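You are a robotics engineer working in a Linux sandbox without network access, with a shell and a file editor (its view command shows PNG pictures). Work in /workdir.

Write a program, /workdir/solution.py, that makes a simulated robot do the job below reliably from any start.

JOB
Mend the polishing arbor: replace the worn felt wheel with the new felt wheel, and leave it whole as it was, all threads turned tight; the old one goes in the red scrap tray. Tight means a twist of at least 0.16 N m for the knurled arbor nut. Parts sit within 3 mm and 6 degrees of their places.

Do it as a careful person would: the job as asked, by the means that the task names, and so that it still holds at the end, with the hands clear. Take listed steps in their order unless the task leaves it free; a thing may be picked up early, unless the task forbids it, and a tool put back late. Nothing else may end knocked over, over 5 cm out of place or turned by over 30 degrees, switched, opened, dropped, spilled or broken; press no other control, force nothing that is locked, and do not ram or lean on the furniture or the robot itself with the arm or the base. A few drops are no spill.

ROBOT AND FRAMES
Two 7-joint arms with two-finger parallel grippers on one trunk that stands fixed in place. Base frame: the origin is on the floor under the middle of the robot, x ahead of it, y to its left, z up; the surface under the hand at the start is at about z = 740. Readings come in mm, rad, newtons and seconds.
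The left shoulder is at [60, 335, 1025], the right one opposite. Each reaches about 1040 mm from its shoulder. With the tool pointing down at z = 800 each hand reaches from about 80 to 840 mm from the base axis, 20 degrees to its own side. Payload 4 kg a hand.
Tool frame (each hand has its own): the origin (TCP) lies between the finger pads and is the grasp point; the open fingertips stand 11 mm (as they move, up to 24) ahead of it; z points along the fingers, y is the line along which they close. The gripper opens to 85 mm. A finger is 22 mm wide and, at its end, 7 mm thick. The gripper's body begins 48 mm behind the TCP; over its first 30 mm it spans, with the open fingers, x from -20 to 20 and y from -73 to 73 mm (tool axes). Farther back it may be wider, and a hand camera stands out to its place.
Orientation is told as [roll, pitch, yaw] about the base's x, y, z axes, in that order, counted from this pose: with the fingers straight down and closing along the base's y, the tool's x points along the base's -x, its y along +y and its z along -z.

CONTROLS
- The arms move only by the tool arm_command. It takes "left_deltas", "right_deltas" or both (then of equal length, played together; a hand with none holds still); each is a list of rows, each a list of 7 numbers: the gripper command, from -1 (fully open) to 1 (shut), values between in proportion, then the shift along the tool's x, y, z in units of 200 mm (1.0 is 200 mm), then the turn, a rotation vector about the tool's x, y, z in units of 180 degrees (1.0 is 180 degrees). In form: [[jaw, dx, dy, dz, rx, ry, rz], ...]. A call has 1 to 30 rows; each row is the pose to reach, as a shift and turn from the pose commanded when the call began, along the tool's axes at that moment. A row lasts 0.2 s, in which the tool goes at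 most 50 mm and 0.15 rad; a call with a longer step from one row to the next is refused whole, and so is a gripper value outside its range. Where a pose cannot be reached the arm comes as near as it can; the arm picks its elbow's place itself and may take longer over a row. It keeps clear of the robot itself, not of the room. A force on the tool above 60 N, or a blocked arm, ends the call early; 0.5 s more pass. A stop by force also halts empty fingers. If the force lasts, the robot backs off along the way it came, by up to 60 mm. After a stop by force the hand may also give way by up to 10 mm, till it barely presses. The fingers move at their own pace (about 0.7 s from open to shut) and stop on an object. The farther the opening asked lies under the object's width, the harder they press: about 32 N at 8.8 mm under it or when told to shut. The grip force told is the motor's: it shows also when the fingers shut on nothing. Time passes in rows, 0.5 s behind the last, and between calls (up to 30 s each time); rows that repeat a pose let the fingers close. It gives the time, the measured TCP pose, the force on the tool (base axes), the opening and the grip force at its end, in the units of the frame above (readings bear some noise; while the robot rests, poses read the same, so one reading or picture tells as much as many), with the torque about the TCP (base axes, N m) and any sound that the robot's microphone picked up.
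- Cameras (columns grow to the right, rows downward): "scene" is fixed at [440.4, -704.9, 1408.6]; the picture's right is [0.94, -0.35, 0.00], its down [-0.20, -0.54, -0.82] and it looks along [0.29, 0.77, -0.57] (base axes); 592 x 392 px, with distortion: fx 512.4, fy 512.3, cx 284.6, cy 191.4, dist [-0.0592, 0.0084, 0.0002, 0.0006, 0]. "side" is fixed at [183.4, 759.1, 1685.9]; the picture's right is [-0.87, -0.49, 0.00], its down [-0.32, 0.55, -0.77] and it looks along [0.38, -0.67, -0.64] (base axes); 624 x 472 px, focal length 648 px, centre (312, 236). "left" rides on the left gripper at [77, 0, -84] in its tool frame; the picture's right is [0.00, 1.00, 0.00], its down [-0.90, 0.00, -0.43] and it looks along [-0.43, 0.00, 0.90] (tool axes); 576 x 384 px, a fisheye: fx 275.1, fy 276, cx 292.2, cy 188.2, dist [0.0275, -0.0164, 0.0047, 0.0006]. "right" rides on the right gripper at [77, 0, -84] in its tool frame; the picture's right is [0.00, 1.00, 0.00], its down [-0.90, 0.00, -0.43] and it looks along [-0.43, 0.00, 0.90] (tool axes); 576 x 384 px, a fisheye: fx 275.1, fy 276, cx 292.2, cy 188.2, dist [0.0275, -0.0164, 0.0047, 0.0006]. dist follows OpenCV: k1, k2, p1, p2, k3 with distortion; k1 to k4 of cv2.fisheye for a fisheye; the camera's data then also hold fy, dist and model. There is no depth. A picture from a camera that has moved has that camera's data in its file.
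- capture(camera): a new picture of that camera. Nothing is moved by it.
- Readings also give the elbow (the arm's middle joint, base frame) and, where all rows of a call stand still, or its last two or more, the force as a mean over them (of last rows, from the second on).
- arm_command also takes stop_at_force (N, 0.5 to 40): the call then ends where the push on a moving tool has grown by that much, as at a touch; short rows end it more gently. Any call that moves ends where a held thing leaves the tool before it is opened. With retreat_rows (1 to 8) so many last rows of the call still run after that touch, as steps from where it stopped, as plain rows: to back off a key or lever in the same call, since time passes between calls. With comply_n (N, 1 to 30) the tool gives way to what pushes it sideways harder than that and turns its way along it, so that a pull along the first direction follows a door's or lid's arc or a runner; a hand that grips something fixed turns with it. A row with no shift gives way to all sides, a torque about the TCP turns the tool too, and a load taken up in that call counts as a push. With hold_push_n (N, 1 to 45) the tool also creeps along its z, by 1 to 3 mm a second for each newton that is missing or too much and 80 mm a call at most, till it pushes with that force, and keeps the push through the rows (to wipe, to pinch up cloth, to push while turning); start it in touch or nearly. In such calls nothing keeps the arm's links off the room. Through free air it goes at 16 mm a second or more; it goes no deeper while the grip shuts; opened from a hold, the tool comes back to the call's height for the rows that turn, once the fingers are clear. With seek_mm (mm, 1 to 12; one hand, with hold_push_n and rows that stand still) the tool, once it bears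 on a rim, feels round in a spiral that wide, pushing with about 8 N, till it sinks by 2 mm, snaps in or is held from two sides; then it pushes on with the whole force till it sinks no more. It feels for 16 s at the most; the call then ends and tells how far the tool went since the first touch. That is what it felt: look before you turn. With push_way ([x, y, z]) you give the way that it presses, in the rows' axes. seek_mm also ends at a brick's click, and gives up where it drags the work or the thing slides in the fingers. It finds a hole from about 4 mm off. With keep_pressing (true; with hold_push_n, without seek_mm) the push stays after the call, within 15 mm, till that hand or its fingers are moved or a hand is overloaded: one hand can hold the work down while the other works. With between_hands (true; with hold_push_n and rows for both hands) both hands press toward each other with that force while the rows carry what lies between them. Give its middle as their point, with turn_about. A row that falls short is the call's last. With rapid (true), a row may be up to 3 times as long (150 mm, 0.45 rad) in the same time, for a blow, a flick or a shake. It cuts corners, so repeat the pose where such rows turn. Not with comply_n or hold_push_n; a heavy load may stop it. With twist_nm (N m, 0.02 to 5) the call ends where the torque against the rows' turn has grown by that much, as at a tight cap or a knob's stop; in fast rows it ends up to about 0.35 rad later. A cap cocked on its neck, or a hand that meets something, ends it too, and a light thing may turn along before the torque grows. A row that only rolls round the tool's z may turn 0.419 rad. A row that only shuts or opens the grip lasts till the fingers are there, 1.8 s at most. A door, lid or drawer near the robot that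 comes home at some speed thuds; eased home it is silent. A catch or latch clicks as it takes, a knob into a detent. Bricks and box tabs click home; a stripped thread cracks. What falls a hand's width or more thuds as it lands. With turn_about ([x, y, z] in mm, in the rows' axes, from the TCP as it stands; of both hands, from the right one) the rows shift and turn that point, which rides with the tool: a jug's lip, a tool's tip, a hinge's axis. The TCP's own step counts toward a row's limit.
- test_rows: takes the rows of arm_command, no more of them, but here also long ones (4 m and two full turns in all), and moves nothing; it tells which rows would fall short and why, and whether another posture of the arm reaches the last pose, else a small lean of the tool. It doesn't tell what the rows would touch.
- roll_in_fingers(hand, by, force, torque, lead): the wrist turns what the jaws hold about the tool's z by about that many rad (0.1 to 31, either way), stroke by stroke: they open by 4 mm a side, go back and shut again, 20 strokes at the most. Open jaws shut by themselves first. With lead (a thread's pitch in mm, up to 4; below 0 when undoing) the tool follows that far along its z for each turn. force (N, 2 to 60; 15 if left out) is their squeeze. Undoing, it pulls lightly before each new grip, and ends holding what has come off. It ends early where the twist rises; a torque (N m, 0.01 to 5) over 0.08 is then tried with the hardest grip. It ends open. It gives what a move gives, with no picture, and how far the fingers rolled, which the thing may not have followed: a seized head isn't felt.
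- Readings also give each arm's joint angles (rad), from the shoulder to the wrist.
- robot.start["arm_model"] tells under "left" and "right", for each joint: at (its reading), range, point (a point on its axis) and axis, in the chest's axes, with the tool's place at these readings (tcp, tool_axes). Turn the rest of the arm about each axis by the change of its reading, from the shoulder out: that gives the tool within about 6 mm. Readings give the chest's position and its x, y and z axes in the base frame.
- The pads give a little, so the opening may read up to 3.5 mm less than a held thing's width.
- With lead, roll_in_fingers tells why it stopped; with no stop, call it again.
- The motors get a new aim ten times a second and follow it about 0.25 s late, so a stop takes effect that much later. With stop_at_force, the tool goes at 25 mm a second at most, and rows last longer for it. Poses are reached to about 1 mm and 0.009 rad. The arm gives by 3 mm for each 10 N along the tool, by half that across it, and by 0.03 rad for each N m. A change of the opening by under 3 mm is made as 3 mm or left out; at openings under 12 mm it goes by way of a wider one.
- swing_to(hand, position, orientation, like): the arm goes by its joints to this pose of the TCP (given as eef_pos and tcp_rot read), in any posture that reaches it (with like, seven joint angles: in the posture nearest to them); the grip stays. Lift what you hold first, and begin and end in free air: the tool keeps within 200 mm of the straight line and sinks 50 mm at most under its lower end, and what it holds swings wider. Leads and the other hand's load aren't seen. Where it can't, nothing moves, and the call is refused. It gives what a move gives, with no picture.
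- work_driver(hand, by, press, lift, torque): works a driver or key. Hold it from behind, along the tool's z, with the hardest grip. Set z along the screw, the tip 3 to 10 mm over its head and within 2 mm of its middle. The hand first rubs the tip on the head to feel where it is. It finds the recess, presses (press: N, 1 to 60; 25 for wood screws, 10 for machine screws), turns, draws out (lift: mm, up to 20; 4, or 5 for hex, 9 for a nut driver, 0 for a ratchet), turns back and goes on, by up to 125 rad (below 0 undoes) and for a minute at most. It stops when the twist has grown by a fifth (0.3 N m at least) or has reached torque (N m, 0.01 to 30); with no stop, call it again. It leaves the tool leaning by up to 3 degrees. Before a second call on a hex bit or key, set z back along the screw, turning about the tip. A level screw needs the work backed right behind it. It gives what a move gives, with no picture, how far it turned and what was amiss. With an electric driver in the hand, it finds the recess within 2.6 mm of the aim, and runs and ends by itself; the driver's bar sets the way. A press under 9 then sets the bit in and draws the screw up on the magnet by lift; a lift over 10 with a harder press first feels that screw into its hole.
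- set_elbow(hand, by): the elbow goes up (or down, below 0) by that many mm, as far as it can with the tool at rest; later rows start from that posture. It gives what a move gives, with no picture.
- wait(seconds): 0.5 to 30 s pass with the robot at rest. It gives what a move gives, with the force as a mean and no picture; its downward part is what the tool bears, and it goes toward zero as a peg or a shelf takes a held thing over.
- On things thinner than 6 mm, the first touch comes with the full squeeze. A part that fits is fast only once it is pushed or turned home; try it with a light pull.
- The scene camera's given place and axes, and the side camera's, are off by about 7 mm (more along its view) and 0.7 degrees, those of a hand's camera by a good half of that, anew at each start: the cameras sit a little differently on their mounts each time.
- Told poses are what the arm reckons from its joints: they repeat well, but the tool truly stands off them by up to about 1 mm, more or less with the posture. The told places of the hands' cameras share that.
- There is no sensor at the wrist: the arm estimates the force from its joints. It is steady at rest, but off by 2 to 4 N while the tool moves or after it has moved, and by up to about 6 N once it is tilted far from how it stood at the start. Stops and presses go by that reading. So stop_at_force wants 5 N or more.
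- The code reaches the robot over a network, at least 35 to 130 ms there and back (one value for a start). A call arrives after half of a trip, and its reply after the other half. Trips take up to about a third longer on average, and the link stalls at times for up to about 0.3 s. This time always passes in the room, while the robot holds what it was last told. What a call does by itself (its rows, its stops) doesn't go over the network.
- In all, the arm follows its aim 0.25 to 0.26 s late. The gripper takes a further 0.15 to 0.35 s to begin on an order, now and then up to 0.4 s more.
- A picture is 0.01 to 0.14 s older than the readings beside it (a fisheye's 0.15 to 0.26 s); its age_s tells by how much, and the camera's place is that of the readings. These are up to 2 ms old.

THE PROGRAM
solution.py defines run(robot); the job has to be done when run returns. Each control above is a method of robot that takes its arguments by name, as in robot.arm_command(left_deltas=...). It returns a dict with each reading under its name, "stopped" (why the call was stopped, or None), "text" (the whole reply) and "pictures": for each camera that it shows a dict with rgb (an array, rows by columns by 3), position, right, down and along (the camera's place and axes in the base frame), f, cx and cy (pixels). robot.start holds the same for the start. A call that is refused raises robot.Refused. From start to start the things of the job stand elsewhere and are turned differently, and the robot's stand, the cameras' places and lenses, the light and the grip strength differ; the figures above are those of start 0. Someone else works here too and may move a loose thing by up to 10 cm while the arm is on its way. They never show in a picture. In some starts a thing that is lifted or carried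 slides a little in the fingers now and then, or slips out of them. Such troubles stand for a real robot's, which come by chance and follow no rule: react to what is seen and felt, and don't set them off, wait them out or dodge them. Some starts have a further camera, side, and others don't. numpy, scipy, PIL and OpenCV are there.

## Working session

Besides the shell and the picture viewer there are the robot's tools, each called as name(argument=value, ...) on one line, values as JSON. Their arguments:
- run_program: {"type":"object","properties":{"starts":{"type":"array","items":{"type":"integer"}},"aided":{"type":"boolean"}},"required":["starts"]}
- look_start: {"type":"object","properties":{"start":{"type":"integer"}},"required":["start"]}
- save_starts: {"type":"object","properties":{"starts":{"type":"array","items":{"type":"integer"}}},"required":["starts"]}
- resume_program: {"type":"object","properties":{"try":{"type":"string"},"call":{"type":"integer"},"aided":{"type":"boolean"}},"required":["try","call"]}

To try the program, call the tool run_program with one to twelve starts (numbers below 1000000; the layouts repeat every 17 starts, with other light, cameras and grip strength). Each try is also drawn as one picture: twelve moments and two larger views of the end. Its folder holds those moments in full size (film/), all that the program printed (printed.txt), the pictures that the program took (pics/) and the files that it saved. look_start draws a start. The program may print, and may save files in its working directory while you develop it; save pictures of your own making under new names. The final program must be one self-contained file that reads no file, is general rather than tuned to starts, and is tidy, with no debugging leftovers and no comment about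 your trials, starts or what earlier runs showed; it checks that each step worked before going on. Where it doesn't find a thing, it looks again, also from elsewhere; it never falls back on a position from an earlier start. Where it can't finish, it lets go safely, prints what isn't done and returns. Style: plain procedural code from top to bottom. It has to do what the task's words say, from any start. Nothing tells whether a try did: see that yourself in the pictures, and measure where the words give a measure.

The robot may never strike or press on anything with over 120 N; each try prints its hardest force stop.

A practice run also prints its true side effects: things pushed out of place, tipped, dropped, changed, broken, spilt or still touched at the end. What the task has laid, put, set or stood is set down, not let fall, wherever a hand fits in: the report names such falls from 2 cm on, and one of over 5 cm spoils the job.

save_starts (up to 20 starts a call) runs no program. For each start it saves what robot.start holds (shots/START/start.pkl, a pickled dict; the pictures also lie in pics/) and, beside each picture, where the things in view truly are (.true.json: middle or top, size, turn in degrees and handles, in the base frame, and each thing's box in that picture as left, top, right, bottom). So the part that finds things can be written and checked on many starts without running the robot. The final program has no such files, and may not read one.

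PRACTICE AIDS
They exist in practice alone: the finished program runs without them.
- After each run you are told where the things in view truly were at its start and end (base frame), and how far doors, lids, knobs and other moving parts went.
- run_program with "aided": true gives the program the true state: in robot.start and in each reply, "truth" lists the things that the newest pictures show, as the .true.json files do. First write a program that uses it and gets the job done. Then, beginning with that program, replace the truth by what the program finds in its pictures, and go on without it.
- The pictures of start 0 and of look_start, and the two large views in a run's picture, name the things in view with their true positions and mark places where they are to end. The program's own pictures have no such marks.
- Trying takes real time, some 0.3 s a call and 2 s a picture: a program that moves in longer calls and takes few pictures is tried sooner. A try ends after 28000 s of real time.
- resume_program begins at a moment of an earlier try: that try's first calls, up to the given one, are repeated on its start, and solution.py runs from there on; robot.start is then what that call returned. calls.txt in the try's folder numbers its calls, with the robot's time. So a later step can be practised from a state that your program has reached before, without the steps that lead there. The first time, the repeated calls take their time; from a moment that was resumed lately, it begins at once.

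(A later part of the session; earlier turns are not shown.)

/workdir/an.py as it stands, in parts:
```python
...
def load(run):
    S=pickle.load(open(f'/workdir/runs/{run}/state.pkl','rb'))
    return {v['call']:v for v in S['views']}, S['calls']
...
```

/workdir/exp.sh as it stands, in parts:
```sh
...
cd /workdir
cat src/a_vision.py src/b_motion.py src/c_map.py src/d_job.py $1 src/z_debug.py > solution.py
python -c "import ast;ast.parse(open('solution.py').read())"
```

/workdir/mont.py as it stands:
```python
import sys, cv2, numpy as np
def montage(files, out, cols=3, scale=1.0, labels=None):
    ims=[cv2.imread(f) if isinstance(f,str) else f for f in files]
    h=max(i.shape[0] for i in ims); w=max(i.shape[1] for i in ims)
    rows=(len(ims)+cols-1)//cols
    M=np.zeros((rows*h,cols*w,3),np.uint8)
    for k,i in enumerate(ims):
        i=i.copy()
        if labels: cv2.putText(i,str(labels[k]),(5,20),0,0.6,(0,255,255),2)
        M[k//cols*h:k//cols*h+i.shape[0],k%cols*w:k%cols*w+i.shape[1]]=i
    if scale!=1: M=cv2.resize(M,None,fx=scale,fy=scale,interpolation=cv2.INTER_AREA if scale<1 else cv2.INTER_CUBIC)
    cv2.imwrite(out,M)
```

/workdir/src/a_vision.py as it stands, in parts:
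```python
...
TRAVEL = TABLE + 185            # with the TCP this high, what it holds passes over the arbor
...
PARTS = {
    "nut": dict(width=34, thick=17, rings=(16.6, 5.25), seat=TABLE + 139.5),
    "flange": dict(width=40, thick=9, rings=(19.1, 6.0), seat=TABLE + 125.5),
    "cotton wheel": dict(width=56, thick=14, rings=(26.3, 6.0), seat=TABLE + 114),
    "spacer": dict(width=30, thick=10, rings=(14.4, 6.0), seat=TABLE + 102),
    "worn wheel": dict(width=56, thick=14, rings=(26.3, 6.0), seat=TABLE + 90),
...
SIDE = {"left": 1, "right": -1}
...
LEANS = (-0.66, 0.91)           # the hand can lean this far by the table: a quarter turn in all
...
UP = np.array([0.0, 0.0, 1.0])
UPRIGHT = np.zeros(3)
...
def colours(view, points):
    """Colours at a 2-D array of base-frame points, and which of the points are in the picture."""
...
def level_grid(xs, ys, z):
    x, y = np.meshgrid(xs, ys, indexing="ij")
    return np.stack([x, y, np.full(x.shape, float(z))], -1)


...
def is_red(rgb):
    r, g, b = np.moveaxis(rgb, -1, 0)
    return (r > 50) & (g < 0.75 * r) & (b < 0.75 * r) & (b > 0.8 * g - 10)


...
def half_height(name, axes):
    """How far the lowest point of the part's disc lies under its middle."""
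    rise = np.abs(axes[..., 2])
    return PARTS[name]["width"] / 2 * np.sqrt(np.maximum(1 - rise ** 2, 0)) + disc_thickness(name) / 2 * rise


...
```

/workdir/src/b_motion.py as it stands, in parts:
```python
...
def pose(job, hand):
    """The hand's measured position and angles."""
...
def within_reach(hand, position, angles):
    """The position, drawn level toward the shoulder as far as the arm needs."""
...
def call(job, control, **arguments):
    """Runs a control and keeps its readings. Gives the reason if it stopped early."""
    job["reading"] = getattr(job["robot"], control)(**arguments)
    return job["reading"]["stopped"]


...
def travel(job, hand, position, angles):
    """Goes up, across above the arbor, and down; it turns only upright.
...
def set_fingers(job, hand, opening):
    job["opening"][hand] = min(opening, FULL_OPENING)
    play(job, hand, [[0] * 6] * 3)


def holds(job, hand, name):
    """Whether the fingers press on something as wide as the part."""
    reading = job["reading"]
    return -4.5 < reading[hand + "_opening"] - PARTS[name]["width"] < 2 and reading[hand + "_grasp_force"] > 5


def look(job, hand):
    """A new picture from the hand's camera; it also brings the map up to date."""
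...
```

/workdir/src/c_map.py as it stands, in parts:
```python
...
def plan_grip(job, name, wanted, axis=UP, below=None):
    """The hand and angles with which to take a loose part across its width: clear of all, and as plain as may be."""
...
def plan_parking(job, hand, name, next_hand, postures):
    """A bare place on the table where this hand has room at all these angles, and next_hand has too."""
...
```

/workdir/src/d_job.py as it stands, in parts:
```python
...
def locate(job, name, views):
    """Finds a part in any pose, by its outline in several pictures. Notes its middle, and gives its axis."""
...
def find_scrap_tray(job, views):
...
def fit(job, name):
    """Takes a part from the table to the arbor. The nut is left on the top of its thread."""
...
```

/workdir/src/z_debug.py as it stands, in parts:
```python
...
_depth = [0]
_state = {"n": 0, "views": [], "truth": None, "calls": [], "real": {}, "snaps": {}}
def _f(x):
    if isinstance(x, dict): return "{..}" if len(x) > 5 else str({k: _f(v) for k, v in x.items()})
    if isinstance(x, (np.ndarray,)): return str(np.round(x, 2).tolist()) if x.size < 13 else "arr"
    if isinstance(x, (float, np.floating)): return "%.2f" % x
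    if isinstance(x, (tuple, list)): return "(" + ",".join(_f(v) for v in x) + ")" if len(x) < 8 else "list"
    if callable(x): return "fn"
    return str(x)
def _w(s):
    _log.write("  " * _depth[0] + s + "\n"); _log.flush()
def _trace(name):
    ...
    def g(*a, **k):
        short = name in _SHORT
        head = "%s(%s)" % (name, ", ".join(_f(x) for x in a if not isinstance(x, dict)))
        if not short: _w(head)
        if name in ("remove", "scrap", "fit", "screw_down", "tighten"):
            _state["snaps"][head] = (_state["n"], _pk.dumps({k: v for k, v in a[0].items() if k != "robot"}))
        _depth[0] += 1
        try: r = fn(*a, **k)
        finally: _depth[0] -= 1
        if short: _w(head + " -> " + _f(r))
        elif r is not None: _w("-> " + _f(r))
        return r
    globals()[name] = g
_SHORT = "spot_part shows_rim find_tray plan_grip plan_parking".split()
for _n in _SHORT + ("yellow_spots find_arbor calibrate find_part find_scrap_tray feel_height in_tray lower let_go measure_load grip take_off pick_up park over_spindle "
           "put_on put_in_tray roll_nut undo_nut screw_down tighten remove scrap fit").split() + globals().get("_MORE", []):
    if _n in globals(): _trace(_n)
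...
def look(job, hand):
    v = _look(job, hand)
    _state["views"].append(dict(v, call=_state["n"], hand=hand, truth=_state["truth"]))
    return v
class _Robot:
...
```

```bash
    """Sets the held part down on the table and lets go."""
    parked = set_down(job, hand, name, next_hand, [pose(job, hand)[1]], PARTS[name]["thick"] / 2)
    if parked:
        let_go(job, hand, name)
    return parked


def roll_over(job, hand, name, on_edge):
    """Turns the part between the fingers by a quarter turn where it is: from its edge on to a face, or the reverse."""
    heights = [disc_thickness(name) / 2, PARTS[name]["width"] / 2]
    before, after = heights[::-1] if on_edge else heights
    spot, yaw = np.array([*job["places"][name][:2], TABLE]), pose(job, hand)[1][2]
    last, first = (np.array([0, lean, yaw]) for lean in LEANS)
    set_fingers(job, hand, PARTS[name]["width"] + 8)
    job["load"] = None
    rise(job, hand, pose(job, hand)[0][2] + 8, pace=5)
    move(job, hand, grip_place(name, spot + UP * before, first, before) + UP * 10, first)
    if not grip(job, hand, name, spot + UP * before, first, before, leeway=4):
        return False
    rise(job, hand, pose(job, hand)[0][2] + 30, pace=10)
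    place = place_for_load(job, spot + UP * after, last)
    if not move(job, hand, place + UP * 22, last):
        lower(job, hand, place, last)
    return carries(job, hand, name)


def lay_flat(job, name, wanted):
    """Takes a part that has landed awkwardly, and lays it on the bare table the right way up."""
    axis = locate(job, name, list(views_round(job, wanted, job["places"][name], CLOSE_VIEWPOINTS)))
    middle, below = job["places"][name], half_height(name, axis)
    hand, angles = plan_grip(job, name, wanted, axis, below)
    job["opening"][hand] = PARTS[name]["width"] + 18
    if not (travel(job, hand, grip_place(name, middle, angles, below) + UP * 40, angles)
            and grip(job, hand, name, middle, angles, below, leeway=10)):
        job["missed"].append(angles)
        return rise(job, hand, TRAVEL)
    outward = np.array([*(middle[:2] - job["arbor"]), 0])
    rise(job, hand, pose(job, hand)[0][2] + 10, pace=3, stop_at_force=GUARD)
    if np.linalg.norm(outward) < 90:
        move(job, hand, pose(job, hand)[0] + 14 * outward / np.linalg.norm(outward), angles, stop_at_force=GUARD)
    if not carries(job, hand, name):
        return None

    tilt = np.arctan((axis[0] * np.cos(angles[2]) + axis[1] * np.sin(angles[2])) / (axis[2] + 1e-9))
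    on_edge = abs(tilt) > 1.0
    upturned = name == "nut" and abs(tilt) < 0.3 and middle[2] < TABLE + PARTS["nut"]["thick"] / 2
    lean = np.clip(angles[1] - tilt + on_edge * np.sign(tilt) * np.pi / 2, *LEANS)
    postures = [np.array([0, each, SIDE[hand] * ROLLING_YAW]) for each in (lean, *LEANS)]
    held = set_down(job, hand, name, wanted, postures, (PARTS[name]["width"] if on_edge else disc_thickness(name)) / 2)
    if held and upturned:
        held = roll_over(job, hand, name, on_edge=False)
    if held and (upturned or on_edge):
        held = roll_over(job, hand, name, on_edge=True)
    return let_go(job, hand, name) if held else None


def pick_up(job, name, wanted):
    """Takes a part from the table, with the wanted hand if that can. Gives the hand that holds it."""
    half, last_seen = UP * PARTS[name]["thick"] / 2, job["places"][name]
    flat = find_part(job, wanted, name)
    middle = job["places"][name]
    if np.linalg.norm((middle - last_seen)[:2]) > 15:
        job["missed"] = []
    if not flat or len(job["missed"]) % 3 == 1:
        lay_flat(job, name, wanted)
        if np.linalg.norm((job["places"][name] - middle)[:2]) > 15:
            job["missed"] = []
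        return None
    hand, angles = plan_grip(job, name, wanted)
    if hand not in job["calibrated"]:
        travel(job, hand, [*middle[:2], TRAVEL], UPRIGHT)
        if calibrate(job, hand, name, middle + half, TRAVEL) is None:
            job["missed"].append(angles)
        return None
    job["opening"][hand] = PARTS[name]["width"] + 18
    arrived = travel(job, hand, grip_place(name, middle, angles) + UP * 45, angles)
    top = spot_part(look(job, hand), name, middle, 10, TABLE + PARTS[name]["thick"]) if arrived else None
    if top is None or not grip(job, hand, name, top - half, angles):
        job["missed"].append(angles)
        rise(job, hand, TRAVEL)
        return None
    job["missed"] = []
    shift, rim = measure_load(job, hand)
    if shift is not None:
        note_load(job, hand, name, top - half + shift)
        job["load"]["rim"] = rim
    rise(job, hand, TABLE + 60, pace=10)
    return hand if carries(job, hand, name) else None


def take_off(job, name, height):
    """Lifts a part off the spindle, where it stands this far above its seat."""
    job["opening"]["right"] = PARTS[name]["width"] + 16
    travel(job, "right", [*job["arbor"], TRAVEL], UPRIGHT)
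    if not grip(job, "right", name, seat_of(job, name) + UP * height, UPRIGHT):
        return False
    above = np.array([*job["arbor"], SPINDLE_TOP + 10 + PARTS[name]["thick"] / 2])
    move(job, "right", place_for_load(job, above, UPRIGHT), UPRIGHT, pace=8)
    return carries(job, "right", name)


def over_spindle(job, name):
    """Brings the held part's bore over the spindle. False if it has moved in the fingers."""
    angles = pose(job, "right")[1]
    place = place_for_load(job, np.array([*job["arbor"], SPINDLE_TOP + 8 + PARTS[name]["thick"] / 2]), angles)
    if not (travel(job, "right", place, angles) and settle(job, "right", place, angles)):
        return False
    shift, rim = measure_load(job, "right")
    return (holds(job, "right", name) and shift is not None and job["load"]["rim"] is not None
            and np.linalg.norm(shift) < 0.8 and abs(rim / job["load"]["rim"] - 1) < 0.02)


def put_on(job, name, height):
    """Threads the held part down the spindle, till it rests this far above its seat, and lets go."""
    angles = pose(job, "right")[1]
    place = place_for_load(job, seat_of(job, name) + UP * height, angles)
    for _ in range(3 if over_spindle(job, name) else 0):
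        short = lower(job, "right", place, angles)
        if not carries(job, "right", name):
            break
        if short < 3:
            let_go(job, "right", name)
            return True
        play(job, "right", [[0] * 6] * 3, hold_push_n=8, seek_mm=3, push_way=list(-UP @ tool_axes(angles)))
        place[:2] = pose(job, "right")[0][:2]
    rise(job, "right", TRAVEL, pace=8)
    return False


def put_in_tray(job, hand):
    """Sets the worn wheel down in the middle of the tray, with the fingers along its length, and lets go."""
    angles = pose(job, hand)[1]
    if abs(angles[1]) > 0.05:
        return False
    for z in (TRAVEL + 30, TRAVEL):
        if not (travel(job, hand, [*job["tray"][:2], z], angles) and find_scrap_tray(job, [look(job, hand)])):
            return False
        angles = np.array([0, 0, SIDE[hand] * ((SIDE[hand] * job["tray yaw"] + np.pi / 2 + 0.3) % np.pi - 0.3)])
    middle = job["tray"] + UP * PARTS["worn wheel"]["thick"] / 2
    place = place_for_load(job, middle, angles)
    if travel(job, hand, place + UP * 36, angles) and lower(job, hand, place, angles) < 4 and holds(job, hand, "worn wheel"):
        job["places"]["worn wheel"] = middle
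        let_go(job, hand, "worn wheel", margin=9)
        return True
    rise(job, hand, TRAVEL)
    return False


# ---------------------------------------------------------------- the nut

def round_nut(job, height):
    """Sets the open fingers square round the nut, which stands this far up its thread."""
    angles = np.array([0, 0, NUT_YAW])
    job["opening"]["right"] = PARTS["nut"]["width"] + 16
    place = grip_place("nut", seat_of(job, "nut") + UP * height, angles)
    if np.linalg.norm(pose(job, "right")[0] - place) > 12:
        travel(job, "right", place + UP * 22, angles)
    settle(job, "right", place, angles)


def roll_nut(job, turns, torque):
    """Turns the nut down its thread, or up it. Gives why that stopped, if it did."""
    return call(job, "roll_in_fingers", hand="right", by=2 * np.pi * turns, lead=PITCH * np.sign(turns),
                force=30, torque=torque)


def undo_nut(job, height):
    """Unscrews the nut, which stands this far up its thread, till it follows a light pull, and lifts it off."""
    for _ in range(20):
        if not holds(job, "right", "nut"):
            round_nut(job, height)
        set_fingers(job, "right", PARTS["nut"]["width"] - 10)
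        here, angles = pose(job, "right")
        move(job, "right", here + UP * 8, angles, pace=1.5, stop_at_force=12)
        if pose(job, "right")[0][2] > here[2] + 5:
            note_load(job, "right", "nut", pose(job, "right")[0] - grip_place("nut", np.zeros(3), angles))
            rise(job, "right", TRAVEL, pace=8)
            return carries(job, "right", "nut")
        set_fingers(job, "right", PARTS["nut"]["width"] + 16)
        turns = float(np.clip((THREAD_LENGTH - height) / PITCH, 0.25, 1))
        roll_nut(job, -turns, 0.6)
        height = min(height + turns * PITCH, THREAD_LENGTH)
    raise Stuck("the nut does not come off")


def screw_down(job):
    """Runs the nut down its thread till it bears on the flange."""
    height = THREAD_LENGTH
    for _ in range(3):
        for _ in range(8):
            round_nut(job, height)
            if roll_nut(job, 1, TWIST):
                break
            height = max(height - PITCH, 0)
        rise(job, "right", TRAVEL, pace=10)
        height = feel_height(job, "nut")
        if height is None:
            break
        if height < 2.5:
            return
    raise Stuck("the nut does not run down its thread")


def twist_on(job):
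    """Turns the wrist a little the tightening way. Gives the twist against that."""
    play(job, "right", [[0, 0, 0, 0, 0, 0.015 / np.pi]])
    return job["reading"]["right_torque"][2]


def tighten(job):
    """Turns the nut on with the hardest grip till the twist is well above that of the empty wrist."""
    for _ in range(3):
        round_nut(job, 0)
        play(job, "right", [[0, 0, 0, 0, 0, 0.1 / np.pi]])
        idle = np.mean([twist_on(job) for _ in range(6)])
        set_fingers(job, "right", PARTS["nut"]["width"] - 12)
        twists = [0.0]
        while len(twists) < 50 and min(twists[-2:]) < TWIST:
            twists.append(twist_on(job) - idle)
        let_go(job, "right", "nut")
        if min(twists[-2:]) >= TWIST:
            return
        round_nut(job, 0)
        roll_nut(job, 0.5, TWIST)
    raise Stuck("the nut does not come tight")


# ---------------------------------------------------------------- the job

def remove(job, name, next_hand, height=0.0):
    """Takes a part off the arbor, where it stands this far above its seat, and sets it on the table."""
    for _ in range(TRIES):
        job["places"][name] = np.array([*job["arbor"], TABLE])
        lifted = undo_nut(job, height) if name == "nut" else take_off(job, name, height)
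        height = None if lifted and park(job, "right", name, next_hand) else feel_height(job, name)
        if height is None:
            job["mounted"].remove(name)
            return
    raise Stuck("the %s does not come off the arbor" % name)


def scrap(job, wanted):
    """Takes the worn wheel from the table to the tray."""
    for _ in range(TRIES):
        hand = pick_up(job, "worn wheel", wanted)
        if hand == wanted and put_in_tray(job, hand) and in_tray(job, hand):
            return
        if hand is not None and carries(job, hand, "worn wheel"):
            park(job, hand, "worn wheel", wanted)
            search_scrap_tray(job, wanted)
    raise Stuck("the worn wheel does not get into the tray")


def fit(job, name):
    """Takes a part from the table to the arbor. The nut is left on the top of its thread."""
    rest = THREAD_LENGTH if name == "nut" else 0.0
    for _ in range(TRIES):
        hand = pick_up(job, name, "right")
        if hand is None:
            continue
        put = hand == "right" and put_on(job, name, rest)
        if carries(job, hand, name):
            park(job, hand, name, "right")
            continue
        height = feel_height(job, name)
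        if height is not None:
            job["mounted"].append(name)
            if put and abs(height - rest) < 3:
                return
            remove(job, name, "right", height)
    raise Stuck("the %s does not go on the arbor" % name)


def mend(job):
    """The whole job; each step is struck off job["to do"] once it is seen to be done."""
    views = survey(job)
    find_arbor(job, views)
    find_part(job, "right", "new wheel")
    if not find_scrap_tray(job, views[::-1]):
        search_scrap_tray(job, "left")
    reach = {hand: stretch(hand, job["tray"], UPRIGHT) for hand in SIDE}
    tray_hand = "right" if reach["right"] < max(ARM_REACH - 30, reach["left"]) else "left"
    for name in ("nut", "flange", "cotton wheel", "spacer"):
        remove(job, name, "right")
    remove(job, "worn wheel", tray_hand)
    job["to do"].pop(0)
    scrap(job, tray_hand)
    job["to do"].pop(0)
    for name in ("new wheel", "spacer", "cotton wheel", "flange", "nut"):
        fit(job, name)
        job["to do"].pop(0)
    screw_down(job)
    tighten(job)
    job["to do"].pop(0)


def give_up(job):
    """Sets down what a hand still holds: on a bare place if there is one, else where it is."""
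    name, hand = job["load"]["name"], job["load"]["hand"]
    try:
        park(job, hand, name, hand)
    except (Stuck, job["robot"].Refused):
        here, angles = pose(job, hand)
        lower(job, hand, np.array([*here[:2], TABLE + 20]), angles)
        let_go(job, hand, name)


def new_job(robot):
    return {"robot": robot, "reading": robot.start, "active": "right", "load": None, "missed": [],
            "opening": {hand: FULL_OPENING for hand in SIDE}, "mount": {hand: np.zeros(6) for hand in SIDE},
            "calibrated": set(), "free": np.zeros((len(MAP_X), len(MAP_Y)), bool),
            "arbor": None, "tray": None, "tray yaw": 0.0, "places": {},
            "mounted": ["worn wheel", "spacer", "cotton wheel", "flange", "nut"],
            "to do": ["take the worn wheel off", "put the worn wheel in the tray", "fit the new wheel",
                      "fit the spacer", "fit the cotton wheel", "fit the flange", "fit the nut", "tighten the nut"]}


def run(robot):
    job = new_job(robot)
    try:
        mend(job)
        print("The arbor is mended and the worn wheel is in the scrap tray.")
    except (Stuck, robot.Refused) as trouble:
        print("Stopped: %s. Not done: %s." % (trouble, "; ".join(job["to do"])))
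        if job["load"] is not None:
            give_up(job)
    stand_back(job, job["active"])
E
grep -n "yaw = np.radians" -B3 -A2 src/c_map.py; cat e1.py | head -20; grep -n "put_in_tray" -A14 runs/012_start12/trace.txt | cut -c1-150 | head -24
```

```text
162-        (j, i), sides, turn = cv2.minAreaRect(outline)
163-        short, long = np.sort(sides) * CELL
164-        if 110 < short < 140 and 140 < long < 170 and cv2.contourArea(cv2.convexHull(outline)) > 0.88 * np.prod(sides):
165:            yaw = np.radians(90 - turn if sides[0] > sides[1] else -turn)
166-            return np.array([MAP_X[0] + i * CELL, MAP_Y[0] + j * CELL, TRAY_FLOOR]), yaw
167-    return None

def newjob(robot, arbor):
    return {"robot": robot, "reading": robot.start, "active": "right", "load": None,
           "opening": {hand: FULL_OPENING for hand in SIDE}, "mount": {hand: np.zeros(6) for hand in SIDE},
           "calibrated": set(), "free": np.zeros((len(MAP_X), len(MAP_Y)), bool),
           "arbor": np.array(arbor), "tray": None, "places": {}, "mounted": []}
def run(robot):
    job = newjob(robot, [600.0, -100.2])
    def nut():
        t = [t for t in robot.capture(camera="right")["truth"] if "nut" in t["name"]][0]
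        r = job["reading"]
        print(t["centre"], t["yaw"], t["tilt"], r["right_eef_pos"], r["right_tcp_rot"], r["right_contact_force"], r["right_grasp_force"], r["stopped"])
    job["opening"]["right"] = 50
    nut()
    for k in range(4):
        here, a = pose(job, "right")
        here[2] = 905
        move(job, "right", here, a)
        set_fingers(job, "right", 24); nut()
        move(job, "right", here + 6 * UP, a, pace=1.5, stop_at_force=12); nut()
301:  put_in_tray(left)
302-    #183 518s arm_ l [454.7, -171.0, 955.0] [0.0, 0.003, 0.0] F[-0.2, -0.5, -0.6] Tz-0.22 o55.6 g25.7   
303-    #184 521s arm_ l [683.7, 135.2, 954.8] [0.0, 0.003, 0.0] F[-1.0, -0.9, 0.1] Tz-0.15 o55.6 g26.0   
304-    #185 capture left worn felt wheel [683.0, 136.0, 940.0] t0
305-    find_tray() -> ([690.0, 150.0, 744.0],-1.57)
306-    #186 524s arm_ l [689.9, 149.7, 955.1] [0.0, 0.002, 1.569] F[-0.6, 0.3, 0.3] Tz-0.07 o55.6 g26.4   
307-    #187 525s arm_ l [689.2, 149.9, 924.3] [0.0, 0.002, 1.567] F[-1.2, -0.4, 0.2] Tz0.08 o55.6 g26.0   
308-    #188 capture left worn felt wheel [689.0, 150.0, 910.0] t0
309-    find_tray() -> None
310-  park(left, worn wheel, left)
311-    plan_parking(left, worn wheel, left) -> [534.0, 150.0, 740.0]
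312-    #189 528s arm_ l [534.2, 149.6, 925.2] [0.002, 0.0, 1.567] F[-0.8, -0.7, 0.1] Tz-0.14 o55.6 g26.1   
313-    #190 capture left worn felt wheel [534.0, 150.0, 910.0] t0
314-    plan_parking(left, worn wheel, left) -> [534.0, 150.0, 740.0]
315-    #191 530s arm_ l [534.2, 151.1, 783.1] [0.002, 0.0, 1.567] F[-0.8, -0.5, -0.2] Tz-0.21 o55.6 g26.5   
--
351:  put_in_tray(left)
352-    #210 560s arm_ l [534.1, 151.1, 956.1] [0.002, 0.0, 0.002] F[-0.1, -0.9, -0.5] Tz-0.03 o55.6 g28.3   
353-    #211 562s arm_ l [688.9, 149.5, 953.8] [0.0, 0.004, 0.004] F[-1.8, -1.4, 0.5] Tz-0.08 o55.6 g27.6   
354-    #212 capture left worn felt wheel [688.0, 150.0, 939.0] t0
355-    find_tray() -> ([690.0, 150.0, 744.0],-1.57)
356-    #213 565s arm_ l [690.8, 149.7, 953.9] [0.0, 0.004, 1.57] F[0.5, -0.4, -0.2] Tz-0.12 o55.6 g27.6   
357-    #214 566s arm_ l [688.7, 150.4, 924.5] [-0.005, -0.004, 1.569] F[-0.2, -1.7, -0.4] Tz-0.04 o55.6 g27.4   
358-    #215 capture left worn felt wheel [689.0, 151.0, 910.0] t1
```

```bash
cd /workdir && cat > t12.py <<'E'
from an import *
V,C=load('012_start12')
ims=[]
for k in (185,188):
    g=level_grid(690+np.arange(150,-150,-1.),150+np.arange(150,-150,-1.),770)
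    rgb,ins=colours(V[k],g); im=np.ascontiguousarray(rgb[...,::-1].astype(np.uint8)); ims.append(im)
    ims.append(np.repeat((is_red(rgb)&ins).astype(np.uint8)[...,None]*255,3,2))
montage(ims,'v/a.png',cols=4)
E
python t12.py
```

```text
(no output)
```

View /workdir/v/a.png

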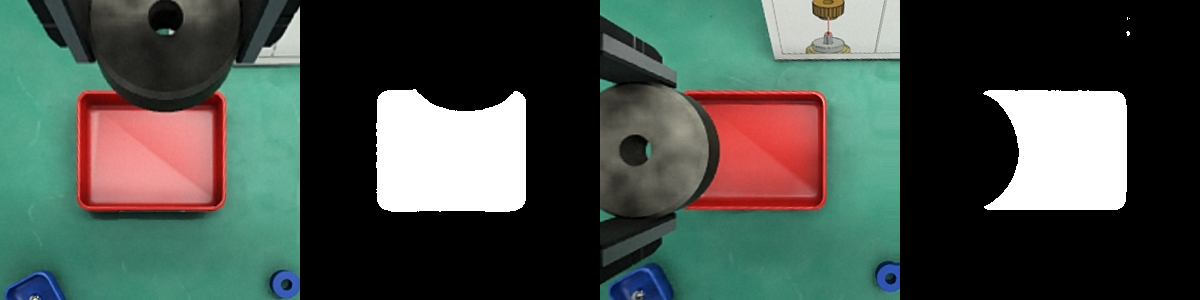

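```bash
cd /workdir && python - <<'E'
p='src/d_job.py'; s=open(p).read()
a=s.index("    angles = pose(job, hand)[1]\n    if abs(angles[1]) > 0.05:"); b=s.index("    middle = job[\"tray\"] + UP * PARTS[\"worn wheel\"]")
s=s[:a]+'''    angles = pose(job, hand)[1]
    if abs(angles[1]) > 0.05 or not (travel(job, hand, [*job["tray"][:2], TRAVEL + 30], UPRIGHT)
                                     and find_scrap_tray(job, [look(job, hand)])):
        return False
    angles = np.array([0, 0, SIDE[hand] * ((SIDE[hand] * job["tray yaw"] + np.pi / 2 + 0.3) % np.pi - 0.3)])
'''+s[b:]
open(p,'w').write(s)
p='src/z_debug.py'; s=open(p).read()
s=s.replace('''        _depth[0] += 1
        try: r''','''        if name == "locate":
            _state.setdefault("locates", []).append((a[1], [v["call"] for v in a[2]], _pk.dumps({k: v for k, v in a[0].items() if k not in ("robot", "reading")})))
        _depth[0] += 1
        try: r''')
s=s.replace('''"scrap", "fit", "screw_down", "tighten"):
            _state["snaps"][head]''','''"scrap", "fit", "screw_down", "tighten", "pick_up"):
            _state["snaps"][head + " #%d" % _state["n"]]''')
s=s.replace('''    _state["views"].append(dict(v, call=_state["n"], hand=hand, truth=_state["truth"]))
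    return v''','''    v.update(call=_state["n"], hand=hand, truth=_state["truth"])
    _state["views"].append(v)
    return v''')
s=s.replace('_SHORT = "spot_part shows_rim find_tray plan_grip plan_parking".split()','_SHORT = "spot_part find_tray plan_grip plan_parking fit_disc".split()')
s=s.replace('"put_on put_in_tray','"locate lay_flat roll_over set_down give_up put_on put_in_tray')
s=s.replace('''", ".join(_f(x) for x in a if not isinstance(x, dict)))''','''", ".join(_f(x) for x in a if not isinstance(x, dict) and not (isinstance(x, list) and x and isinstance(x[0], (dict, np.ndarray)))))''')
open(p,'w').write(s)
E
cat > e2.py <<'E'

# ---- stress: deliberate drops
_move = move
_drops = {"n": 0, "rng": None, "last": None}
def move(job, hand, position, angles, **kw):
    if _drops["rng"] is None:
        _drops["rng"] = np.random.default_rng(int(abs(job["robot"].start["right_eef_pos"][0]) * 1000) + int(job["robot"].start["pictures"]["scene"]["rgb"].sum()))
    rng = _drops["rng"]; here, now = pose(job, hand); load = job["load"]
    if (load is not None and load is not _drops["last"] and _drops["n"] < 7 and here[2] > 890 and position[2] > 890 and np.linalg.norm((position - here)[:2]) > 60
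            and holds(job, hand, load["name"])):
        _drops["last"] = load
        if rng.random() < 0.5:
            _drops["n"] += 1
            at = here + rng.random() * (position - here)
            if hand == "right" and rng.random() < 0.65:
                a = rng.uniform(0.5, 1.5) * np.pi; r = rng.uniform(0, 75)
                at = np.array([job["arbor"][0] + r * np.cos(a), job["arbor"][1] + r * np.sin(a), 0])
            at[2] = TRAVEL + 12
            tilt = now + np.array([rng.uniform(-0.5, 0.5), rng.uniform(-0.8, 0.3), 0]) * (rng.random() < 0.75)
            _move(job, hand, within_reach(hand, at, now), now)
            _move(job, hand, within_reach(hand, at, tilt), tilt)
            o = job["opening"][hand]
            set_fingers(job, hand, PARTS[load["name"]]["width"] + 14); call(job, "wait", seconds=1.5)
            _move(job, hand, within_reach(hand, at, now), now)
            set_fingers(job, hand, o)
            _w("DROP %s at %s tilt %s" % (load["name"], _f(at[:2] - job["arbor"]), _f(tilt - now)))
            return "the held thing left the tool"
    return _move(job, hand, position, angles, **kw)
E
./exp.sh e2.py; cat src/a_vision.py src/b_motion.py src/c_map.py src/d_job.py > lib.py; python -m pyflakes lib.py
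cat > t13.py <<'E'
from an import *
# offline test of locate on the old failures
for run,ks,name in (('012_start3',[264,277],'spacer'),('012_start12',[340,343],'nut')):
    S=pickle.load(open(f'runs/{run}/state.pkl','rb')); V={v['call']:v for v in S['views']}
    job=pickle.loads(S['snaps']['fit(%s)'%name][1]); job['tray yaw']=1.57; job['missed']=[]
    job['places']={k:v+UP*PARTS[k]['thick']/2 for k,v in job['places'].items()}
    t=time.time(); ax=locate(job,name,[V[k] for k in ks]); print(job['places'][name],ax,time.time()-t)
    t=time.time(); print(plan_grip(job,name,'right',ax,half_height(name,ax)),time.time()-t)
    job['reading']=S['calls'][ks[0]-2][2]
    t=time.time(); print(plan_parking(job,'right',name,'right',[np.array([0,e,-1.2]) for e in (0,*LEANS)]),time.time()-t)
E
python t13.py
```

```text
[666.25 -48.22 754.35] [0.41 0.17 0.89] 1.123499870300293
('right', array([ 0.  , -0.25, -0.6 ])) 0.2405107021331787
[ 486. -218.  740.] 0.164168119430542
[ 519.61 -128.84  751.17] [-0.18  0.37 -0.91] 0.6067564487457275
('right', array([ 0. ,  0. , -1.5])) 0.24655532836914062
[ 438. -170.  740.] 0.153825044631958
python3.13: No module named pyflakes
```

run_program(starts=[0,1,2,3,4,5,6,7,8,12,13,15], aided=true)

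```text
start 0: the program ran to its end; ended at 1149 s after 487 calls; force stops 0; side effects: none; picture: runs/013_start0/film.png
truly, at the start (base frame, mm): sisal wheel middle [700.0, -100.0, 806.0], turned -90.0 degrees; new felt wheel middle [775.0, -41.0, 747.0], turned 0.0 degrees; cotton wheel middle [700.0, -100.0, 854.0], turned -90.0 degrees; arbor flange middle [700.0, -100.0, 865.0], turned -90.0 degrees; knurled arbor nut middle [700.0, -100.0, 879.0], turned -90.0 degrees; worn felt wheel middle [700.0, -100.0, 830.0], turned -90.0 degrees; red scrap tray top [740.0, 150.0, 744.0], turned -90.0 degrees; steel test ball middle [566.0, 155.0, 752.0], turned -116.0 degrees; odds tin middle [566.0, 155.0, 749.0], turned -116.0 degrees; scrap tray middle [740.0, 150.0, 755.0], turned -90.0 degrees
truly, at the end (base frame, mm): arbor flange middle [700.0, -100.0, 794.0], turned -90.0 degrees; sisal wheel middle [700.0, -100.0, 806.0], turned -90.0 degrees; arbor spacer middle [700.0, -100.0, 818.0], turned -90.0 degrees; new felt wheel middle [700.0, -100.0, 830.0], turned 0.0 degrees; arbor spacer middle [739.0, 31.0, 755.0], turned -17.0 degrees; cotton wheel middle [692.0, -28.0, 755.0], turned 118.0 degrees; arbor flange middle [583.0, -106.0, 744.0], turned -90.0 degrees; knurled arbor nut middle [761.0, 51.0, 748.0], turned -5.0 degrees; worn felt wheel middle [737.0, 149.0, 751.0], turned -89.0 degrees; red scrap tray top [740.0, 150.0, 744.0], turned -90.0 degrees; steel test ball middle [568.0, 160.0, 752.0], turned -117.0 degrees; odds tin middle [570.0, 163.0, 749.0], turned -117.0 degrees
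Stopped: the spacer does not go on the arbor. Not done: fit the spacer; fit the cotton wheel; fit the flange; fit the nut; tighten the nut.

start 1: the program ran to its end; ended at 1542 s after 637 calls; force stops 0; side effects: none; picture: runs/013_start1/film.png
truly, at the start (base frame, mm): sisal wheel middle [600.0, -100.0, 806.0], turned -90.0 degrees; new felt wheel middle [459.0, -137.0, 747.0], turned 71.0 degrees; cotton wheel middle [600.0, -100.0, 854.0], turned -90.0 degrees; arbor flange middle [600.0, -100.0, 865.0], turned -90.0 degrees; knurled arbor nut middle [600.0, -100.0, 879.0], turned -90.0 degrees; worn felt wheel middle [600.0, -100.0, 830.0], turned -90.0 degrees; red scrap tray top [640.0, 150.0, 744.0], turned -90.0 degrees
truly, at the end (base frame, mm): 
The arbor is mended and the worn wheel is in the scrap tray.

start 2: the program ran to its end; ended at 1552 s after 651 calls; force stops 0; side effects: none; picture: runs/013_start2/film.png
truly, at the start (base frame, mm): sisal wheel middle [650.0, -100.0, 806.0], turned -90.0 degrees; new felt wheel middle [536.0, -154.0, 747.0], turned 120.0 degrees; cotton wheel middle [650.0, -100.0, 854.0], turned -90.0 degrees; arbor flange middle [650.0, -100.0, 865.0], turned -90.0 degrees; knurled arbor nut middle [650.0, -100.0, 879.0], turned -90.0 degrees; worn felt wheel middle [650.0, -100.0, 830.0], turned -90.0 degrees; red scrap tray top [690.0, 150.0, 744.0], turned -90.0 degrees; scrap tray middle [690.0, 150.0, 755.0], turned -90.0 degrees
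truly, at the end (base frame, mm): sisal wheel middle [650.0, -100.0, 806.0], turned -90.0 degrees; new felt wheel middle [650.0, -100.0, 830.0], turned 120.0 degrees; arbor spacer middle [650.0, -100.0, 842.0], turned 97.0 degrees; cotton wheel middle [650.0, -100.0, 854.0], turned -149.0 degrees; arbor flange middle [650.0, -100.0, 865.0], turned -89.0 degrees; knurled arbor nut middle [650.0, -100.0, 879.0], turned -16.0 degrees; worn felt wheel middle [689.0, 149.0, 751.0], turned 39.0 degrees; red scrap tray top [690.0, 150.0, 744.0], turned -90.0 degrees
The arbor is mended and the worn wheel is in the scrap tray.

start 3: the program ran to its end; ended at 1666 s after 717 calls; force stops 0; side effects: wj arbor nut was dropped, not set down; wj flange1 was dropped, not set down; picture: runs/013_start3/film.png
truly, at the start (base frame, mm): sisal wheel middle [700.0, -100.0, 806.0], turned -90.0 degrees; new felt wheel middle [786.0, -7.0, 747.0], turned -69.0 degrees; cotton wheel middle [700.0, -100.0, 854.0], turned -90.0 degrees; arbor flange middle [700.0, -100.0, 865.0], turned -90.0 degrees; knurled arbor nut middle [700.0, -100.0, 879.0], turned -90.0 degrees; worn felt wheel middle [700.0, -100.0, 830.0], turned -90.0 degrees; red scrap tray top [740.0, 150.0, 744.0], turned -90.0 degrees
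truly, at the end (base frame, mm): arbor flange middle [700.0, -100.0, 794.0], turned -92.0 degrees; sisal wheel middle [700.0, -100.0, 806.0], turned -96.0 degrees; arbor spacer middle [700.0, -100.0, 818.0], turned -96.0 degrees; new felt wheel middle [700.0, -100.0, 830.0], turned 178.0 degrees; arbor spacer middle [700.0, -100.0, 842.0], turned -2.0 degrees; cotton wheel middle [700.0, -100.0, 854.0], turned -53.0 degrees; arbor flange middle [700.0, -100.0, 865.0], turned 105.0 degrees; knurled arbor nut middle [700.0, -100.0, 879.0], turned -55.0 degrees; worn felt wheel middle [737.0, 149.0, 751.0], turned 140.0 degrees; red scrap tray top [740.0, 150.0, 744.0], turned -90.0 degrees; steel test ball middle [599.0, 316.0, 752.0], turned -120.0 degrees; odds tin middle [599.0, 316.0, 749.0], turned -120.0 degrees
The arbor is mended and the worn wheel is in the scrap tray.

start 4: the program ran to its end; ended at 759 s after 279 calls; force stops 0; side effects: none; picture: runs/013_start4/film.png
truly, at the start (base frame, mm): sisal wheel middle [650.0, -150.0, 806.0], turned -90.0 degrees; new felt wheel middle [659.0, -331.0, 747.0], turned 150.0 degrees; cotton wheel middle [650.0, -150.0, 854.0], turned -90.0 degrees; arbor flange middle [650.0, -150.0, 865.0], turned -90.0 degrees; knurled arbor nut middle [650.0, -150.0, 879.0], turned -90.0 degrees; worn felt wheel middle [650.0, -150.0, 830.0], turned -90.0 degrees; red scrap tray top [690.0, 100.0, 744.0], turned -90.0 degrees; steel test ball middle [532.0, 160.0, 752.0], turned -71.0 degrees; odds tin middle [532.0, 160.0, 749.0], turned -71.0 degrees
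truly, at the end (base frame, mm): arbor flange middle [650.0, -150.0, 794.0], turned -90.0 degrees; sisal wheel middle [650.0, -150.0, 806.0], turned -90.0 degrees; arbor spacer middle [650.0, -150.0, 818.0], turned -90.0 degrees; new felt wheel middle [659.0, -331.0, 747.0], turned 150.0 degrees; arbor spacer middle [585.0, -116.0, 745.0], turned -93.0 degrees; cotton wheel middle [566.0, -25.0, 747.0], turned -89.0 degrees; arbor flange middle [550.0, -250.0, 744.0], turned -90.0 degrees; knurled arbor nut middle [535.0, -138.0, 748.0], turned 0.0 degrees; worn felt wheel middle [372.0, -143.0, 747.0], turned 172.0 degrees; red scrap tray top [690.0, 100.0, 744.0], turned -90.0 degrees; steel test ball middle [532.0, 160.0, 752.0], turned -71.0 degrees; odds tin middle [532.0, 160.0, 749.0], turned -71.0 degrees
Stopped: there is no room to put the worn wheel down. Not done: put the worn wheel in the tray; fit the new wheel; fit the spacer; fit the cotton wheel; fit the flange; fit the nut; tighten the nut.

start 5: the program ran to its end; ended at 484 s after 153 calls; force stops 0; side effects: none; picture: runs/013_start5/film.png
truly, at the start (base frame, mm): sisal wheel middle [550.0, 0.0, 806.0], turned -90.0 degrees; new felt wheel middle [428.0, -193.0, 747.0], turned 44.0 degrees; cotton wheel middle [550.0, 0.0, 854.0], turned -90.0 degrees; arbor flange middle [550.0, 0.0, 865.0], turned -90.0 degrees; knurled arbor nut middle [550.0, 0.0, 879.0], turned -90.0 degrees; worn felt wheel middle [550.0, 0.0, 830.0], turned -90.0 degrees; red scrap tray top [590.0, 250.0, 744.0], turned -90.0 degrees; scrap tray middle [590.0, 250.0, 755.0], turned -90.0 degrees; steel test ball middle [634.0, 378.0, 752.0], turned -102.0 degrees; odds tin middle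 [634.0, 378.0, 749.0], turned -102.0 degrees
truly, at the end (base frame, mm): 
Stopped: the left arm cannot get to where it is needed. Not done: put the worn wheel in the tray; fit the new wheel; fit the spacer; fit the cotton wheel; fit the flange; fit the nut; tighten the nut.

start 6: the program ran to its end; ended at 1309 s after 571 calls; force stops 0; side effects: wj spacer1 is still touched; picture: runs/013_start6/film.png
truly, at the start (base frame, mm): sisal wheel middle [650.0, -150.0, 806.0], turned -90.0 degrees; new felt wheel middle [616.0, -353.0, 747.0], turned 32.0 degrees; cotton wheel middle [650.0, -150.0, 854.0], turned -90.0 degrees; arbor flange middle [650.0, -150.0, 865.0], turned -90.0 degrees; knurled arbor nut middle [650.0, -150.0, 879.0], turned -90.0 degrees; worn felt wheel middle [650.0, -150.0, 830.0], turned -90.0 degrees; red scrap tray top [690.0, 100.0, 744.0], turned -90.0 degrees; steel test ball middle [574.0, 235.0, 752.0], turned -63.0 degrees; odds tin middle [574.0, 235.0, 749.0], turned -63.0 degrees; scrap tray middle [690.0, 100.0, 755.0], turned -90.0 degrees
truly, at the end (base frame, mm): 
Stopped: the spacer does not go on the arbor. Not done: fit the spacer; fit the cotton wheel; fit the flange; fit the nut; tighten the nut.

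start 7: the program ran to its end; ended at 844 s after 352 calls; force stops 0; side effects: wj spacer1 on the floor; picture: runs/013_start7/film.png
truly, at the start (base frame, mm): sisal wheel middle [700.0, -100.0, 806.0], turned -90.0 degrees; new felt wheel middle [600.0, -270.0, 747.0], turned 0.0 degrees; cotton wheel middle [700.0, -100.0, 854.0], turned -90.0 degrees; arbor flange middle [700.0, -100.0, 865.0], turned -90.0 degrees; knurled arbor nut middle [700.0, -100.0, 879.0], turned -90.0 degrees; worn felt wheel middle [700.0, -100.0, 830.0], turned -90.0 degrees; red scrap tray top [740.0, 150.0, 744.0], turned -90.0 degrees; scrap tray middle [740.0, 150.0, 755.0], turned -90.0 degrees
truly, at the end (base frame, mm): 
Stopped: the spacer is nowhere to be seen. Not done: fit the spacer; fit the cotton wheel; fit the flange; fit the nut; tighten the nut.

start 8: the program ran to its end; ended at 1703 s after 825 calls; force stops 0; side effects: wj arbor nut on the floor; picture: runs/013_start8/film.png
truly, at the start (base frame, mm): sisal wheel middle [700.0, -150.0, 806.0], turned -90.0 degrees; new felt wheel middle [573.0, -196.0, 747.0], turned 67.0 degrees; cotton wheel middle [700.0, -150.0, 854.0], turned -90.0 degrees; arbor flange middle [700.0, -150.0, 865.0], turned -90.0 degrees; knurled arbor nut middle [700.0, -150.0, 879.0], turned -90.0 degrees; worn felt wheel middle [700.0, -150.0, 830.0], turned -90.0 degrees; red scrap tray top [740.0, 100.0, 744.0], turned -90.0 degrees; steel test ball middle [581.0, 252.0, 752.0], turned -78.0 degrees; odds tin middle [581.0, 252.0, 749.0], turned -78.0 degrees
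truly, at the end (base frame, mm): sisal wheel middle [700.0, -150.0, 806.0], turned -90.0 degrees; new felt wheel middle [700.0, -150.0, 830.0], turned 66.0 degrees; cotton wheel middle [700.0, -150.0, 854.0], turned -89.0 degrees; arbor flange middle [700.0, -150.0, 865.0], turned -91.0 degrees; knurled arbor nut middle [-3792.0, -2181.0, 17.0], turned -171.0 degrees; worn felt wheel middle [738.0, 99.0, 751.0], turned 15.0 degrees; red scrap tray top [740.0, 100.0, 744.0], turned -90.0 degrees; steel test ball middle [581.0, 252.0, 752.0], turned -78.0 degrees; odds tin middle [581.0, 252.0, 749.0], turned -78.0 degrees
Stopped: the right arm cannot get to where it is needed. Not done: fit the nut; tighten the nut.

start 12: the program ran to its end; ended at 666 s after 228 calls; force stops 0; side effects: wj worn was dropped, not set down; picture: runs/013_start12/film.png
truly, at the start (base frame, mm): sisal wheel middle [650.0, -100.0, 806.0], turned -90.0 degrees; new felt wheel middle [699.0, -232.0, 747.0], turned 46.0 degrees; cotton wheel middle [650.0, -100.0, 854.0], turned -90.0 degrees; arbor flange middle [650.0, -100.0, 865.0], turned -90.0 degrees; knurled arbor nut middle [650.0, -100.0, 879.0], turned -90.0 degrees; worn felt wheel middle [650.0, -100.0, 830.0], turned -90.0 degrees; red scrap tray top [690.0, 150.0, 744.0], turned -90.0 degrees; steel test ball middle [535.0, 274.0, 752.0], turned -62.0 degrees; odds tin middle [535.0, 274.0, 749.0], turned -62.0 degrees; scrap tray middle [690.0, 150.0, 755.0], turned -90.0 degrees
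truly, at the end (base frame, mm): sisal wheel middle [650.0, -100.0, 806.0], turned -90.0 degrees; arbor spacer middle [650.0, -100.0, 818.0], turned -90.0 degrees; new felt wheel middle [699.0, -232.0, 747.0], turned 46.0 degrees; arbor spacer middle [667.0, -308.0, 745.0], turned 169.0 degrees; cotton wheel middle [528.0, 80.0, 747.0], turned -74.0 degrees; arbor flange middle [550.0, -202.0, 744.0], turned -91.0 degrees; knurled arbor nut middle [535.0, -91.0, 748.0], turned -13.0 degrees; worn felt wheel middle [-181.0, -110.0, 53.0], turned 64.0 degrees; red scrap tray top [690.0, 150.0, 744.0], turned -90.0 degrees; steel test ball middle [535.0, 274.0, 752.0], turned -62.0 degrees; odds tin middle [535.0, 274.0, 749.0], turned -62.0 degrees
Stopped: the worn wheel is nowhere to be seen. Not done: put the worn wheel in the tray; fit the new wheel; fit the spacer; fit the cotton wheel; fit the flange; fit the nut; tighten the nut.

start 13: the program ran to its end; ended at 885 s after 381 calls; force stops 0; side effects: none; picture: runs/013_start13/film.png
truly, at the start (base frame, mm): sisal wheel middle [650.0, 0.0, 806.0], turned -90.0 degrees; new felt wheel middle [511.0, -136.0, 747.0], turned -137.0 degrees; cotton wheel middle [650.0, 0.0, 854.0], turned -90.0 degrees; arbor flange middle [650.0, 0.0, 865.0], turned -90.0 degrees; knurled arbor nut middle [650.0, 0.0, 879.0], turned -90.0 degrees; worn felt wheel middle [650.0, 0.0, 830.0], turned -90.0 degrees; red scrap tray top [690.0, 250.0, 744.0], turned -90.0 degrees
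truly, at the end (base frame, mm): sisal wheel middle [650.0, 0.0, 806.0], turned -90.0 degrees; new felt wheel middle [650.0, 0.0, 830.0], turned -137.0 degrees; arbor spacer middle [835.0, 115.0, 755.0], turned -163.0 degrees; cotton wheel middle [646.0, -139.0, 747.0], turned -90.0 degrees; arbor flange middle [702.0, 5.0, 752.0], turned 33.0 degrees; knurled arbor nut middle [533.0, 22.0, 748.0], turned -12.0 degrees; worn felt wheel middle [689.0, 250.0, 751.0], turned -90.0 degrees; red scrap tray top [690.0, 250.0, 744.0], turned -90.0 degrees
truly, parts that move: tool repair bench lamp switch turns from 0 (shut) to 20 (open) degrees: 20 at the start, 20 to 20 on the way, 20 at the end
Stopped: the left arm cannot get to where it is needed. Not done: fit the spacer; fit the cotton wheel; fit the flange; fit the nut; tighten the nut.

start 15: the program ran to its end; ended at 1820 s after 894 calls; force stops 0; side effects: wj arbor nut was dropped, not set down; wj flange1 was dropped, not set down; picture: runs/013_start15/film.png
truly, at the start (base frame, mm): sisal wheel middle [700.0, -50.0, 806.0], turned -90.0 degrees; new felt wheel middle [678.0, -196.0, 747.0], turned 62.0 degrees; cotton wheel middle [700.0, -50.0, 854.0], turned -90.0 degrees; arbor flange middle [700.0, -50.0, 865.0], turned -90.0 degrees; knurled arbor nut middle [700.0, -50.0, 879.0], turned -90.0 degrees; worn felt wheel middle [700.0, -50.0, 830.0], turned -90.0 degrees; red scrap tray top [740.0, 200.0, 744.0], turned -90.0 degrees
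truly, at the end (base frame, mm): 
Stopped: the nut does not go on the arbor. Not done: fit the nut; tighten the nut.
```

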